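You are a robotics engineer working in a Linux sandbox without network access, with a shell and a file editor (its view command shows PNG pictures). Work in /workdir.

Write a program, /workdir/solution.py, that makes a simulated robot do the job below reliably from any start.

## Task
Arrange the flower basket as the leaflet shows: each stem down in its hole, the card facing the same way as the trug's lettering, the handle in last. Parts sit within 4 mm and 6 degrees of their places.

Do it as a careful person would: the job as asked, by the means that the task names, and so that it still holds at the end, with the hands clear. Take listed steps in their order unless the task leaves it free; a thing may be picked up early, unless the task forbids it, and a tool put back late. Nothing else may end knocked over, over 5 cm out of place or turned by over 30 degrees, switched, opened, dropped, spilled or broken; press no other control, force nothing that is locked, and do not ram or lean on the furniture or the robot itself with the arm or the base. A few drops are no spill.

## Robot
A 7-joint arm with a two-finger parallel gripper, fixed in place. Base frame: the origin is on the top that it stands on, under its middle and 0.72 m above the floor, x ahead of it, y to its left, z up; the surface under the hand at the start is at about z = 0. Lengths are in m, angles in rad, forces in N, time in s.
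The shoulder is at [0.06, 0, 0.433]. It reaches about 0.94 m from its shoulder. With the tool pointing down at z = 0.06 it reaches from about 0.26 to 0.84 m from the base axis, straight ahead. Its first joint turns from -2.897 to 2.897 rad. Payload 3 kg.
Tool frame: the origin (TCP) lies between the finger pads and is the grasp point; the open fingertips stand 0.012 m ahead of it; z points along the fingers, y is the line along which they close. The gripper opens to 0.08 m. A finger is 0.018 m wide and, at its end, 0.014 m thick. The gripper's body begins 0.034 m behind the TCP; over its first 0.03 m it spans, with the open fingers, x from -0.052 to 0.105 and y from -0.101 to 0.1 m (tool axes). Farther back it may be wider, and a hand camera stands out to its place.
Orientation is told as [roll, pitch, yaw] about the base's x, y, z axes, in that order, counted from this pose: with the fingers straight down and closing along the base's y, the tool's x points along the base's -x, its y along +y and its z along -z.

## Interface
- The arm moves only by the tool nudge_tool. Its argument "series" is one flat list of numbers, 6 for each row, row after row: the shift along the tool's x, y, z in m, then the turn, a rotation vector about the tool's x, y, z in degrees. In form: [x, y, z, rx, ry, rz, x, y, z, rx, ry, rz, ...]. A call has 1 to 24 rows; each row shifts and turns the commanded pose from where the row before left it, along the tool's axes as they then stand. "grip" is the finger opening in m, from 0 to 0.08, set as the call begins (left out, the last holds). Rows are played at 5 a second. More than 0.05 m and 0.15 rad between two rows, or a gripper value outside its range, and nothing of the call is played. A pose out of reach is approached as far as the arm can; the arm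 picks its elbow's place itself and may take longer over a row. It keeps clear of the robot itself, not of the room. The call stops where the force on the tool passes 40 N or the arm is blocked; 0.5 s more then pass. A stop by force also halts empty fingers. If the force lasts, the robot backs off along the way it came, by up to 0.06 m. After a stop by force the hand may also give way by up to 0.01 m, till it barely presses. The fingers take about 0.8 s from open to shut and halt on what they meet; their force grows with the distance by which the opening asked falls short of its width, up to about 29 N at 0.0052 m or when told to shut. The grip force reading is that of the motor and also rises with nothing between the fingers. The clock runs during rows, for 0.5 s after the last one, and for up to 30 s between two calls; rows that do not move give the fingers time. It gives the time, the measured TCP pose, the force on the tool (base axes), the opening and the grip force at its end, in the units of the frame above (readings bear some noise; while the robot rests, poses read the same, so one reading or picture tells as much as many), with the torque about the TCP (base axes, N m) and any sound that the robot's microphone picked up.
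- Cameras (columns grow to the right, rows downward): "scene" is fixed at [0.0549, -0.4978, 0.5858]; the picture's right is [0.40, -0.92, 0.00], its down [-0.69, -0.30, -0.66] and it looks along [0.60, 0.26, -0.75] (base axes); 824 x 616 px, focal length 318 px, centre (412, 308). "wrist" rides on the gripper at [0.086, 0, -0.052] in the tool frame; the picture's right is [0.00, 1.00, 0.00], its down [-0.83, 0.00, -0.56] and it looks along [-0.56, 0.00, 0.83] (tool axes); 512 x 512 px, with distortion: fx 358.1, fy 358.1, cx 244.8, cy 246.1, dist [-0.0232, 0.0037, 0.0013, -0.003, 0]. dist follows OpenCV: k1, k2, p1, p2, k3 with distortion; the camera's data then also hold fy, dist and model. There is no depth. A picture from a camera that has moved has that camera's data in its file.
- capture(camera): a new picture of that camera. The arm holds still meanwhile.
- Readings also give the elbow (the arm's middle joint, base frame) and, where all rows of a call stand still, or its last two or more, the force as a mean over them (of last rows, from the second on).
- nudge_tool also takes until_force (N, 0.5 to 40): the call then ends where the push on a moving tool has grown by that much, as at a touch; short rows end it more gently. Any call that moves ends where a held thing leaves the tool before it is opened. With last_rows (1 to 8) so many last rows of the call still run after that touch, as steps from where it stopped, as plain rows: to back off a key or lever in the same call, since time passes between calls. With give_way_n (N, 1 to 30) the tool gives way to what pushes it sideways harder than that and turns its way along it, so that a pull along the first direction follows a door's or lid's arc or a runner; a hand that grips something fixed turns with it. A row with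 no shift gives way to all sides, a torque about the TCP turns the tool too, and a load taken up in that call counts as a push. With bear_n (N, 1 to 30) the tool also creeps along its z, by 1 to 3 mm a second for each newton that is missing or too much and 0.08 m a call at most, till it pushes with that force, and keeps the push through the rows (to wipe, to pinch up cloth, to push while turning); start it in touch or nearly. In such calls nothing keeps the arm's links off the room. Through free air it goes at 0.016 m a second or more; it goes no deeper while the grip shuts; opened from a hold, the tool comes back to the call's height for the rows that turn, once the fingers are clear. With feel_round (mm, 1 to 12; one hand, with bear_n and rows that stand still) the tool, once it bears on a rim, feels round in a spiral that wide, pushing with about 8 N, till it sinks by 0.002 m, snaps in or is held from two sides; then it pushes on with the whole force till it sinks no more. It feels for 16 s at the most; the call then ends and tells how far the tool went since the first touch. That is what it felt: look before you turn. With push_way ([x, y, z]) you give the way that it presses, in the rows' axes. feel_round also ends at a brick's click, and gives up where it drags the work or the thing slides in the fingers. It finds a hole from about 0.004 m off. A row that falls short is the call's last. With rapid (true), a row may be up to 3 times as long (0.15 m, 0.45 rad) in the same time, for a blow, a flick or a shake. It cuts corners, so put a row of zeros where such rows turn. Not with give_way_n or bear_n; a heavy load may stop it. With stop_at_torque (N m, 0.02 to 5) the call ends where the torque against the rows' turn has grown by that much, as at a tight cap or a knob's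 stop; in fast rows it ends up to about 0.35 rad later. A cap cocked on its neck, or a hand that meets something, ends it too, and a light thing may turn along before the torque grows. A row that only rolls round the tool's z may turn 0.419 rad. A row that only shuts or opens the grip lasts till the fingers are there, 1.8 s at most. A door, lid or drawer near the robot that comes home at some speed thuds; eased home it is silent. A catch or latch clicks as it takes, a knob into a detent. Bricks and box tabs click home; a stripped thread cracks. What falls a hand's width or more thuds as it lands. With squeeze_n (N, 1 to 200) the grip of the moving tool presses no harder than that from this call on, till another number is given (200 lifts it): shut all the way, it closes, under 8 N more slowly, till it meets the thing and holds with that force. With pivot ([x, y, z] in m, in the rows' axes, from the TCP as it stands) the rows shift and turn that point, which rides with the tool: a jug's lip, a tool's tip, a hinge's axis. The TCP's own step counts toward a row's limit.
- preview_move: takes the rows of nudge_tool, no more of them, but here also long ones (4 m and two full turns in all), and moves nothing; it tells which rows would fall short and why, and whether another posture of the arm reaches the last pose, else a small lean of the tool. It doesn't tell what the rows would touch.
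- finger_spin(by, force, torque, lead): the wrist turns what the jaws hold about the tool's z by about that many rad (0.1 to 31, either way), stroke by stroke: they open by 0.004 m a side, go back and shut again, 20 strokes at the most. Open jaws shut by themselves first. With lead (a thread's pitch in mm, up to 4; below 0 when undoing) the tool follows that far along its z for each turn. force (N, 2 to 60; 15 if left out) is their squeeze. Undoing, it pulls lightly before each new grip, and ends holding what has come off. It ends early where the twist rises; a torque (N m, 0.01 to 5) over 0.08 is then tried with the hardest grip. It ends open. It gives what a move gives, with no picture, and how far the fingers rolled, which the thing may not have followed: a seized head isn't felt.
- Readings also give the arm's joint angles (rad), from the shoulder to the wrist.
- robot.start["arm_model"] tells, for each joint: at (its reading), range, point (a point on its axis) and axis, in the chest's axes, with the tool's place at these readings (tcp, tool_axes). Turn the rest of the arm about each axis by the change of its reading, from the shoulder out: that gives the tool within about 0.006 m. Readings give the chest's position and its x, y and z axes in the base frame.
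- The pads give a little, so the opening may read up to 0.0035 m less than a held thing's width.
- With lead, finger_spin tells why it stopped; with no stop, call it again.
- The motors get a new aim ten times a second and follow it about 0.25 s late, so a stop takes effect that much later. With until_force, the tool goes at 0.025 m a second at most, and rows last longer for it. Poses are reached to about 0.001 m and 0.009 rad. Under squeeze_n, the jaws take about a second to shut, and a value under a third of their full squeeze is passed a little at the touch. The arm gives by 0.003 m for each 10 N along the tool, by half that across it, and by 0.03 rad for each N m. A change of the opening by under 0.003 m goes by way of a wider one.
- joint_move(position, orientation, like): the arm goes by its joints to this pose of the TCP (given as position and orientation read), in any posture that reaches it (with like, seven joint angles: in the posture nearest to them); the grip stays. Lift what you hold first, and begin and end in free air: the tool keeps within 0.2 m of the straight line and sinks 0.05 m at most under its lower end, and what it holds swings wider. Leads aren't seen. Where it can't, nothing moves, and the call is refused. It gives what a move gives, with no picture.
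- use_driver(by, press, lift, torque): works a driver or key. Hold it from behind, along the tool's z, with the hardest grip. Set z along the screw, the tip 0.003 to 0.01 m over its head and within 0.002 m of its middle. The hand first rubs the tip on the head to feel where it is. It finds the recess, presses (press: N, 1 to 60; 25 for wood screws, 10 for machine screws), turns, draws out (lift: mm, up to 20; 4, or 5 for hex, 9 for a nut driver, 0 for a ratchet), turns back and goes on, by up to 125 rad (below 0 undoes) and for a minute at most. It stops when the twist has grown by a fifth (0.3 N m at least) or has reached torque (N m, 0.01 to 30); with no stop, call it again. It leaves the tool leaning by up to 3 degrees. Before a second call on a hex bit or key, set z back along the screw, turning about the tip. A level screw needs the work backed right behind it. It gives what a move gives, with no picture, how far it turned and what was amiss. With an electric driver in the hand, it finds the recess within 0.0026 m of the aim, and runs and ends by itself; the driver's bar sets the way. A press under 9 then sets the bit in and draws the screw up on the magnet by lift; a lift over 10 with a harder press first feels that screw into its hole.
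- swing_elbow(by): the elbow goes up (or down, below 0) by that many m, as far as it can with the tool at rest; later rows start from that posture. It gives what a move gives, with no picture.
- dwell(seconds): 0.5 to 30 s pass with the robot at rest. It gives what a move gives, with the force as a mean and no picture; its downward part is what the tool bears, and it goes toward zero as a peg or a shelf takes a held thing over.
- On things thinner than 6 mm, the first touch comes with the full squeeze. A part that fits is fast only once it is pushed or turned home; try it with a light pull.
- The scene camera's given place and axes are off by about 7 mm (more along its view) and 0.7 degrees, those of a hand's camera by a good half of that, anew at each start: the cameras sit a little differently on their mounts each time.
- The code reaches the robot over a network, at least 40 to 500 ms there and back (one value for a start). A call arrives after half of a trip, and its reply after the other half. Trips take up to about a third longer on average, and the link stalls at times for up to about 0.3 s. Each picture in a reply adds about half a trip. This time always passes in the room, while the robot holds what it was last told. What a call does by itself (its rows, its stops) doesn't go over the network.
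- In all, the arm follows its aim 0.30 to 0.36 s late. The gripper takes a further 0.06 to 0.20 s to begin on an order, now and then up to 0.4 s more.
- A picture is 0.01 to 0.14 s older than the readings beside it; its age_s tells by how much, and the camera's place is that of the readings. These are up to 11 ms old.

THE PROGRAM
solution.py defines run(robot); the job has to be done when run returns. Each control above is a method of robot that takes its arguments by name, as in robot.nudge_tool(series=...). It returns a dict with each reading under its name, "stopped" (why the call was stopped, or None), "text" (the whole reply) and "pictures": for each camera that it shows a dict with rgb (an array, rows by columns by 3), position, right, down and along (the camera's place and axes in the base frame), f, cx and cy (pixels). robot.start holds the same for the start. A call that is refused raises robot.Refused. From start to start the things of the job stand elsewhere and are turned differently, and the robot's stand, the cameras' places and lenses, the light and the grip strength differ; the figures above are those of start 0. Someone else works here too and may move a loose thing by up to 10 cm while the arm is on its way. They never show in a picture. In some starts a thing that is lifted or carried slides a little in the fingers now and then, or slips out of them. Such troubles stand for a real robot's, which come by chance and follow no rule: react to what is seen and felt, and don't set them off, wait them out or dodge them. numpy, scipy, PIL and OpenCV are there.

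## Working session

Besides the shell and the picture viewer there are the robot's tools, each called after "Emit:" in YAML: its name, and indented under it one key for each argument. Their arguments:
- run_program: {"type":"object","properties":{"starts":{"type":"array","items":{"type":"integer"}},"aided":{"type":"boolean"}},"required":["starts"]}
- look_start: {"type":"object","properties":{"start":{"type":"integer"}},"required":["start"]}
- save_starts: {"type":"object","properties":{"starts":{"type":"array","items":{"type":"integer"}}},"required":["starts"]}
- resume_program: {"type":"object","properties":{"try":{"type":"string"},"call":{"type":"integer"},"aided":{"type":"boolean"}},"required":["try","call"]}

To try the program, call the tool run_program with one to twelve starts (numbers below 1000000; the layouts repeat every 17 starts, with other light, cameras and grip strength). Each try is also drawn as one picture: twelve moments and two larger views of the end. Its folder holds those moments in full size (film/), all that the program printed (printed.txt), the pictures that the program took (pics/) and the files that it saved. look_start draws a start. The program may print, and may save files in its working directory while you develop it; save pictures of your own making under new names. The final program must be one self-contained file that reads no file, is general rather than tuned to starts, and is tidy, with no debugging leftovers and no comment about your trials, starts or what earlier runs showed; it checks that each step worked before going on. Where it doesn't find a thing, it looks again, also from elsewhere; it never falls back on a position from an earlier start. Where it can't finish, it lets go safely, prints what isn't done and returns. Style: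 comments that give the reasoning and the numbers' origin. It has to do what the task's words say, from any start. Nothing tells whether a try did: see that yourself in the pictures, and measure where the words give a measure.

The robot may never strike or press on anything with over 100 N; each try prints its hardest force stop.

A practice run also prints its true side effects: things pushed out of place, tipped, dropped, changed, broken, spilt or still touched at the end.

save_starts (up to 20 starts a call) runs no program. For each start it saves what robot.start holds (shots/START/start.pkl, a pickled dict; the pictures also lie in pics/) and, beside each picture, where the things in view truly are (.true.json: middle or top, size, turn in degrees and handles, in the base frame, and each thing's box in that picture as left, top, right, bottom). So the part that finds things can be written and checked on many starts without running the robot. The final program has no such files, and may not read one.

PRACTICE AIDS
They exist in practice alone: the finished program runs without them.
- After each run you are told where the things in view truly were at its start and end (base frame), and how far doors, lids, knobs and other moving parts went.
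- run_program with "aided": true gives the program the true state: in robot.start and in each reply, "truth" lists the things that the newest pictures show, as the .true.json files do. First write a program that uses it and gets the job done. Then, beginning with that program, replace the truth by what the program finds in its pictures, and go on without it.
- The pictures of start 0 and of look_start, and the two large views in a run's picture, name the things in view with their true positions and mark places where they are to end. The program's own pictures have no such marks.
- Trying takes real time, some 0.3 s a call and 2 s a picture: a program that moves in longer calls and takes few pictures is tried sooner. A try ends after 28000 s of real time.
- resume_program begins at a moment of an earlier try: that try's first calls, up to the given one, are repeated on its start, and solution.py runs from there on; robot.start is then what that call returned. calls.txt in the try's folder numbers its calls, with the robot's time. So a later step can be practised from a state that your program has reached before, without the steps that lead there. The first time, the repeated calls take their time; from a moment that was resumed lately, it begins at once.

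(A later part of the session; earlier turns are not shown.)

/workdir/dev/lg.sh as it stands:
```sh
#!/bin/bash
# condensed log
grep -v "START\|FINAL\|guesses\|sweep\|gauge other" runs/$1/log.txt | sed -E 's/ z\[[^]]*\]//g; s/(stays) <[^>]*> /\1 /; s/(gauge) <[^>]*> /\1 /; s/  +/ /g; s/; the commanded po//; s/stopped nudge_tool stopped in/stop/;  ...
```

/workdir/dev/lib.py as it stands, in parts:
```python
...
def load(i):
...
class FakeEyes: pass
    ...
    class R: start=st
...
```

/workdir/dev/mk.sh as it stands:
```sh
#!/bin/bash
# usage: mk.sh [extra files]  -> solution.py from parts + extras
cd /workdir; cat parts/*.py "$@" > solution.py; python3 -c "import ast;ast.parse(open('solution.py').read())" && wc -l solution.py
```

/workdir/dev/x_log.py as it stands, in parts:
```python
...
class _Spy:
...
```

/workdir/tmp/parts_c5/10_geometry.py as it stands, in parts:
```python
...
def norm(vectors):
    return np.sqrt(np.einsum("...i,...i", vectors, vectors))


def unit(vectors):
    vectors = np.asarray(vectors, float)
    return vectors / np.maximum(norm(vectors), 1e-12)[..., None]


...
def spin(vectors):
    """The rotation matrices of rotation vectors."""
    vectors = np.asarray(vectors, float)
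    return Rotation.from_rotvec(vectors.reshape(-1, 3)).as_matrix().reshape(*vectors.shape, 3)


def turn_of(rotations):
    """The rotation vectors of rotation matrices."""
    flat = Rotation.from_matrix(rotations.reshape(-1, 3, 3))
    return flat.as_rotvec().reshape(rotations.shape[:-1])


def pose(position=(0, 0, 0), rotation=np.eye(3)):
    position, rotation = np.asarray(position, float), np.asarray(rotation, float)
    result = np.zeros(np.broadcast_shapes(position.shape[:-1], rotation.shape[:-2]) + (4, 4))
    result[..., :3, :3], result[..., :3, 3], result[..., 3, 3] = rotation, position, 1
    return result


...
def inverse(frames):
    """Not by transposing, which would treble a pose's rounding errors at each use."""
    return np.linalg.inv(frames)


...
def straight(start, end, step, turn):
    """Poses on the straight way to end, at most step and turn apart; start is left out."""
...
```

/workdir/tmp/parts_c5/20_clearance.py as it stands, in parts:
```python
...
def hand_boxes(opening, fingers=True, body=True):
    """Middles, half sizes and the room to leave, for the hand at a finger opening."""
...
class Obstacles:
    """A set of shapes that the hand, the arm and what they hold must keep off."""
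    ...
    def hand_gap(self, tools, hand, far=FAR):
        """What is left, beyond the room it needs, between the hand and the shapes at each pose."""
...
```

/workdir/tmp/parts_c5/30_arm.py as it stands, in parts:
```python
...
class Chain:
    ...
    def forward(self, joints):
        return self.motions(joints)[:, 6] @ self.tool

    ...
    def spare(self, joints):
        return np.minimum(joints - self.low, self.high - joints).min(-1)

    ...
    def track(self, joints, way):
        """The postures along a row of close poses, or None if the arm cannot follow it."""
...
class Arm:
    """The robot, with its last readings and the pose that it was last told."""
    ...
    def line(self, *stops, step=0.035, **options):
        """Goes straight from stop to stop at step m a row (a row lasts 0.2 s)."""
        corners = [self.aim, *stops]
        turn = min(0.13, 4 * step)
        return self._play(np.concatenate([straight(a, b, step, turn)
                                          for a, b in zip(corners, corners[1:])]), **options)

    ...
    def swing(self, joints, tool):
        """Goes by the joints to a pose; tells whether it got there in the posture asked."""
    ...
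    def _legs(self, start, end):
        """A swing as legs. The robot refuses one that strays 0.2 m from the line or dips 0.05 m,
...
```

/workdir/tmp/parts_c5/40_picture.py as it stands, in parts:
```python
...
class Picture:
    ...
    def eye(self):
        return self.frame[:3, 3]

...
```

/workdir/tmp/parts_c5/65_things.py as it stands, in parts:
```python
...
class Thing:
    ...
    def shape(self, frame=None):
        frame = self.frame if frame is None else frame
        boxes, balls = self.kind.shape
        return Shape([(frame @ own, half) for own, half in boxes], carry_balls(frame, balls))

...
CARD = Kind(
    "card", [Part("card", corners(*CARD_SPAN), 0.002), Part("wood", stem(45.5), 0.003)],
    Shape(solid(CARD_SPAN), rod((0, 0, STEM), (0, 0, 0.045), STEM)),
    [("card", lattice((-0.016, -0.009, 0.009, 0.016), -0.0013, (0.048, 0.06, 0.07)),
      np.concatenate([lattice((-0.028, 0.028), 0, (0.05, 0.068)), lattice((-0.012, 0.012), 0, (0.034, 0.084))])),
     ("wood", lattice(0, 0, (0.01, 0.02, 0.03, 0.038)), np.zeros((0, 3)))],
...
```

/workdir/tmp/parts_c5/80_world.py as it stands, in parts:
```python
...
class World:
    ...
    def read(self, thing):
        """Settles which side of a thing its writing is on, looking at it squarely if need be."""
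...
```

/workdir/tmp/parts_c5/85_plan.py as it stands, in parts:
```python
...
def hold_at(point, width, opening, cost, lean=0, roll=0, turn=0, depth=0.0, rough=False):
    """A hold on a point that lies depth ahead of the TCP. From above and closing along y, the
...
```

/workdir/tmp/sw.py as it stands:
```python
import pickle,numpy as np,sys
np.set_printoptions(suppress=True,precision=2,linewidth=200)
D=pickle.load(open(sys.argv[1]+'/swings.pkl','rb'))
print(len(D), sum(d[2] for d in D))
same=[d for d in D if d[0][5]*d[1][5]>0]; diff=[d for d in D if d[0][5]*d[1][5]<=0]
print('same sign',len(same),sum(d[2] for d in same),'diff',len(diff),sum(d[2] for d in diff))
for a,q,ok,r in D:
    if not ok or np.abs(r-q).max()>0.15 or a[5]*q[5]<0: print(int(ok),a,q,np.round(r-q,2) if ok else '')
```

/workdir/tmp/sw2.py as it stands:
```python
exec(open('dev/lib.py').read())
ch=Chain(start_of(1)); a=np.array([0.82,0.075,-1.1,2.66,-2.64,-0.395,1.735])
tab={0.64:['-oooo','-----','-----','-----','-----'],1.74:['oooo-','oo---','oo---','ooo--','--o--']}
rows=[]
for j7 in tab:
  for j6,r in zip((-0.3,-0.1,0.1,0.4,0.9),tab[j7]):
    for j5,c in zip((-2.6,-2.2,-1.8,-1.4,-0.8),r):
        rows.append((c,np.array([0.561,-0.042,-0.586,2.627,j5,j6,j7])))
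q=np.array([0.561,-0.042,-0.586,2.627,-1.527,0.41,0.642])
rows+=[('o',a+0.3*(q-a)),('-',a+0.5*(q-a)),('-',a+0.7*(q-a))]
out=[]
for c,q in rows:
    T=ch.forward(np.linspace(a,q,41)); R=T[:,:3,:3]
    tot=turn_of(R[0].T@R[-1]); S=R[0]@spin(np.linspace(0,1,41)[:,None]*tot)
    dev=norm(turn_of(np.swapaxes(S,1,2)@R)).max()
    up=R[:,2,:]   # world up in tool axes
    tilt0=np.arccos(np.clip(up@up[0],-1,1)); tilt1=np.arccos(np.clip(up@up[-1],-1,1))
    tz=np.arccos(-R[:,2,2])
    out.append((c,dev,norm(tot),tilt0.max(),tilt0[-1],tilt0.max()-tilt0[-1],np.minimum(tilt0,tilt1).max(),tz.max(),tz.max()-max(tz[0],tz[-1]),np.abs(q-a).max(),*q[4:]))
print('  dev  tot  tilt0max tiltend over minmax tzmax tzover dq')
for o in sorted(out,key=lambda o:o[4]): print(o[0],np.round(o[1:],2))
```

```bash
cd /workdir; cat >> tmp/sw2.py <<'E'
print()
ang=lambda u,v:np.arccos(np.clip((u*v).sum(-1),-1,1))
F={}
for c,q in rows:
    T=ch.forward(np.linspace(a,q,41)); R=T[:,:3,:3]; s=np.linspace(0,1,41)[:,None]
    tot=turn_of(R[0].T@R[-1]); S=R[0]@spin(s*tot); up=R[:,2,:]; z=R[:,:,2]; P=T[:,:3,3]
    arc=unit(up[0]*(1-s)+up[-1]*s); zarc=unit(z[0]*(1-s)+z[-1]*s); tz=np.arccos(-R[:,2,2])
    f=dict(up_slerp=ang(up,S[:,2,:]).max(),up_arc=ang(up,arc).max(),up_arcmin=ang(up[:,None],arc[None]).min(1).max(),
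      z_slerp=ang(z,S[:,:,2]).max(),z_arc=ang(z,zarc).max(),tz_lin=np.abs(tz-np.linspace(tz[0],tz[-1],41)).max(),tz_linp=(tz-np.linspace(tz[0],tz[-1],41)).max(),tz_under=min(tz[0],tz[-1])-tz.min(),
      detour=(ang(up,up[0])+ang(up,up[-1])-ang(up[0],up[-1])).max(), zdetour=(ang(z,z[0])+ang(z,z[-1])-ang(z[0],z[-1])).max(),
      dev=norm(P-np.linspace(P[0],P[-1],41)).max(),dip=min(P[0,2],P[-1,2])-P[:,2].min(),xmax=P[:,0].max(),ymax=P[:,1].max(),ymin=P[:,1].min(),zend=P[-1,2],
      upx=up[-1,0],upy=up[-1,1])
    for k,v in f.items(): F.setdefault(k,[]).append(v)
ok=np.array([c=='o' for c,_ in rows])
for k,v in F.items():
    v=np.array(v); best=max((max(((v<t)==ok).mean(),((v>t)==ok).mean()),t) for t in v+1e-9)
    print(k,np.round(best,3))
for i in np.argsort(F['upx']): print(rows[i][0],np.round([F[k][i] for k in('upx','upy','xmax','ymax','ymin','zend')],2),rows[i][1][4:])
E
export OMP_NUM_THREADS=1; python3 -W ignore tmp/sw2.py | tail -72
```

```text
up_slerp [0.868 0.022]
up_arc [0.849 0.087]
up_arcmin [0.868 0.028]
z_slerp [0.868 0.047]
z_arc [0.774 0.029]
tz_lin [0.774 0.014]
tz_linp [0.717 0.029]
tz_under [0.679 0.   ]
detour [0.887 0.004]
zdetour [0.755 0.001]
dev [0.755 0.014]
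dip [0.679 0.009]
xmax [0.755 0.482]
ymax [0.792 0.101]
ymin [ 0.679 -0.014]
zend [0.698 0.232]
upx [ 0.717 -0.577]
upy [0.679 0.667]
o [-0.71  0.08  0.58  0.1  -0.01  0.38] [-0.8  -0.3   0.64]
o [-0.63 -0.63  0.53 -0.01 -0.11  0.31] [-1.8   0.9   1.74]
- [-0.6  -0.5   0.51 -0.01 -0.11  0.29] [-1.4   0.9   1.74]
o [-0.59 -0.2   0.52  0.13 -0.01  0.34] [-1.4  -0.3   0.64]
- [-0.59 -0.01  0.57  0.08 -0.01  0.34] [-0.8  -0.1   0.64]
o [-0.58 -0.33  0.52  0.01 -0.01  0.28] [-1.8   0.4   1.74]
- [-0.57 -0.76  0.56 -0.01 -0.1   0.33] [-2.2   0.9   1.74]
- [-0.54 -0.14  0.52  0.01 -0.01  0.28] [-1.4   0.4   1.74]
- [-0.54 -0.09  0.5   0.06 -0.01  0.28] [-1.8   0.1   1.74]
o [-0.53 -0.52  0.52 -0.   -0.01  0.28] [-2.2   0.4   1.74]
- [-0.51  0.08  0.49  0.1  -0.01  0.29] [-1.8  -0.1   1.74]
- [-0.5   0.11  0.53  0.06 -0.01  0.29] [-1.4   0.1   1.74]
o [-0.49 -0.29  0.48  0.05 -0.01  0.26] [-2.2   0.1   1.74]
o [-0.48  0.24  0.47  0.13 -0.01  0.31] [-1.8  -0.3   1.74]
- [-0.47  0.28  0.52  0.1  -0.01  0.31] [-1.4  -0.1   1.74]
o [-0.46 -0.13  0.45  0.08 -0.01  0.27] [-2.2  -0.1   1.74]
- [-0.46 -0.29  0.52  0.1  -0.01  0.31] [-1.4  -0.1   0.64]
- [-0.45 -0.11  0.56  0.05 -0.01  0.31] [-0.8   0.1   0.64]
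- [-0.44 -0.88  0.58 -0.01 -0.07  0.35] [-2.6   0.9   1.74]
o [-0.44  0.44  0.52  0.13 -0.01  0.34] [-1.4  -0.3   1.74]
o [-0.44 -0.32  0.47  0.13 -0.01  0.31] [-1.8  -0.3   0.64]
o [-0.43  0.05  0.42  0.11 -0.01  0.28] [-2.2  -0.3   1.74]
- [-0.43 -0.36  0.5  -0.   -0.09  0.26] [-0.8   0.9   1.74]
o [-0.41 -0.67  0.52 -0.01 -0.02  0.28] [-2.6   0.4   1.74]
o [-0.37 -0.46  0.47  0.03 -0.01  0.26] [-2.6   0.1   1.74]
- [-0.35  0.08  0.53  0.02 -0.01  0.28] [-0.8   0.4   1.74]
o [-0.34 -0.29  0.43  0.05 -0.01  0.25] [-2.6  -0.1   1.74]
- [-0.33 -0.39  0.53  0.06 -0.01  0.29] [-1.4   0.1   0.64]
o [-0.31 -0.11  0.39  0.07 -0.01  0.26] [-2.6  -0.3   1.74]
- [-0.3   0.35  0.56  0.05 -0.01  0.31] [-0.8   0.1   1.74]
- [-0.3  -0.42  0.49  0.1  -0.01  0.29] [-1.8  -0.1   0.64]
- [-0.28 -0.38  0.46  0.01 -0.01  0.24] [-2.0835  0.0075  1.1885]
o [-0.28 -0.23  0.42  0.01 -0.01  0.23] [-2.3061 -0.1535  1.4071]
- [-0.28  0.52  0.57  0.08 -0.01  0.34] [-0.8  -0.1   1.74]
- [-0.25  0.67  0.58  0.1  -0.01  0.38] [-0.8  -0.3   1.74]
o [-0.24 -0.36  0.42  0.11 -0.01  0.28] [-2.2  -0.3   0.64]
- [-0.23 -0.28  0.53  0.02 -0.01  0.28] [-0.8   0.4   0.64]
- [-0.23 -0.5   0.5   0.01 -0.01  0.26] [-1.8609  0.1685  0.9699]
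- [-0.16 -0.52  0.5   0.06 -0.01  0.28] [-1.8   0.1   0.64]
- [-0.12 -0.55  0.52  0.01 -0.01  0.28] [-1.4   0.4   0.64]
- [-0.1  -0.47  0.45  0.08 -0.01  0.27] [-2.2  -0.1   0.64]
- [-0.04 -0.33  0.39  0.07 -0.01  0.26] [-2.6  -0.3   0.64]
- [ 0.03 -0.66  0.52  0.01 -0.01  0.28] [-1.8   0.4   0.64]
- [ 0.04 -0.57  0.48  0.05 -0.01  0.26] [-2.2   0.1   0.64]
- [ 0.11 -0.44  0.43  0.05 -0.01  0.25] [-2.6  -0.1   0.64]
- [ 0.13 -0.55  0.5  -0.   -0.09  0.26] [-0.8   0.9   0.64]
- [ 0.18 -0.77  0.51 -0.01 -0.11  0.29] [-1.4   0.9   0.64]
- [ 0.22 -0.71  0.52 -0.   -0.01  0.28] [-2.2   0.4   0.64]
- [ 0.24 -0.54  0.47  0.03 -0.01  0.26] [-2.6   0.1   0.64]
- [ 0.28 -0.85  0.53 -0.01 -0.11  0.31] [-1.8   0.9   0.64]
- [ 0.42 -0.67  0.52 -0.01 -0.02  0.28] [-2.6   0.4   0.64]
- [ 0.42 -0.86  0.56 -0.01 -0.1   0.33] [-2.2   0.9   0.64]
- [ 0.58 -0.79  0.58 -0.01 -0.07  0.35] [-2.6   0.9   0.64]
```

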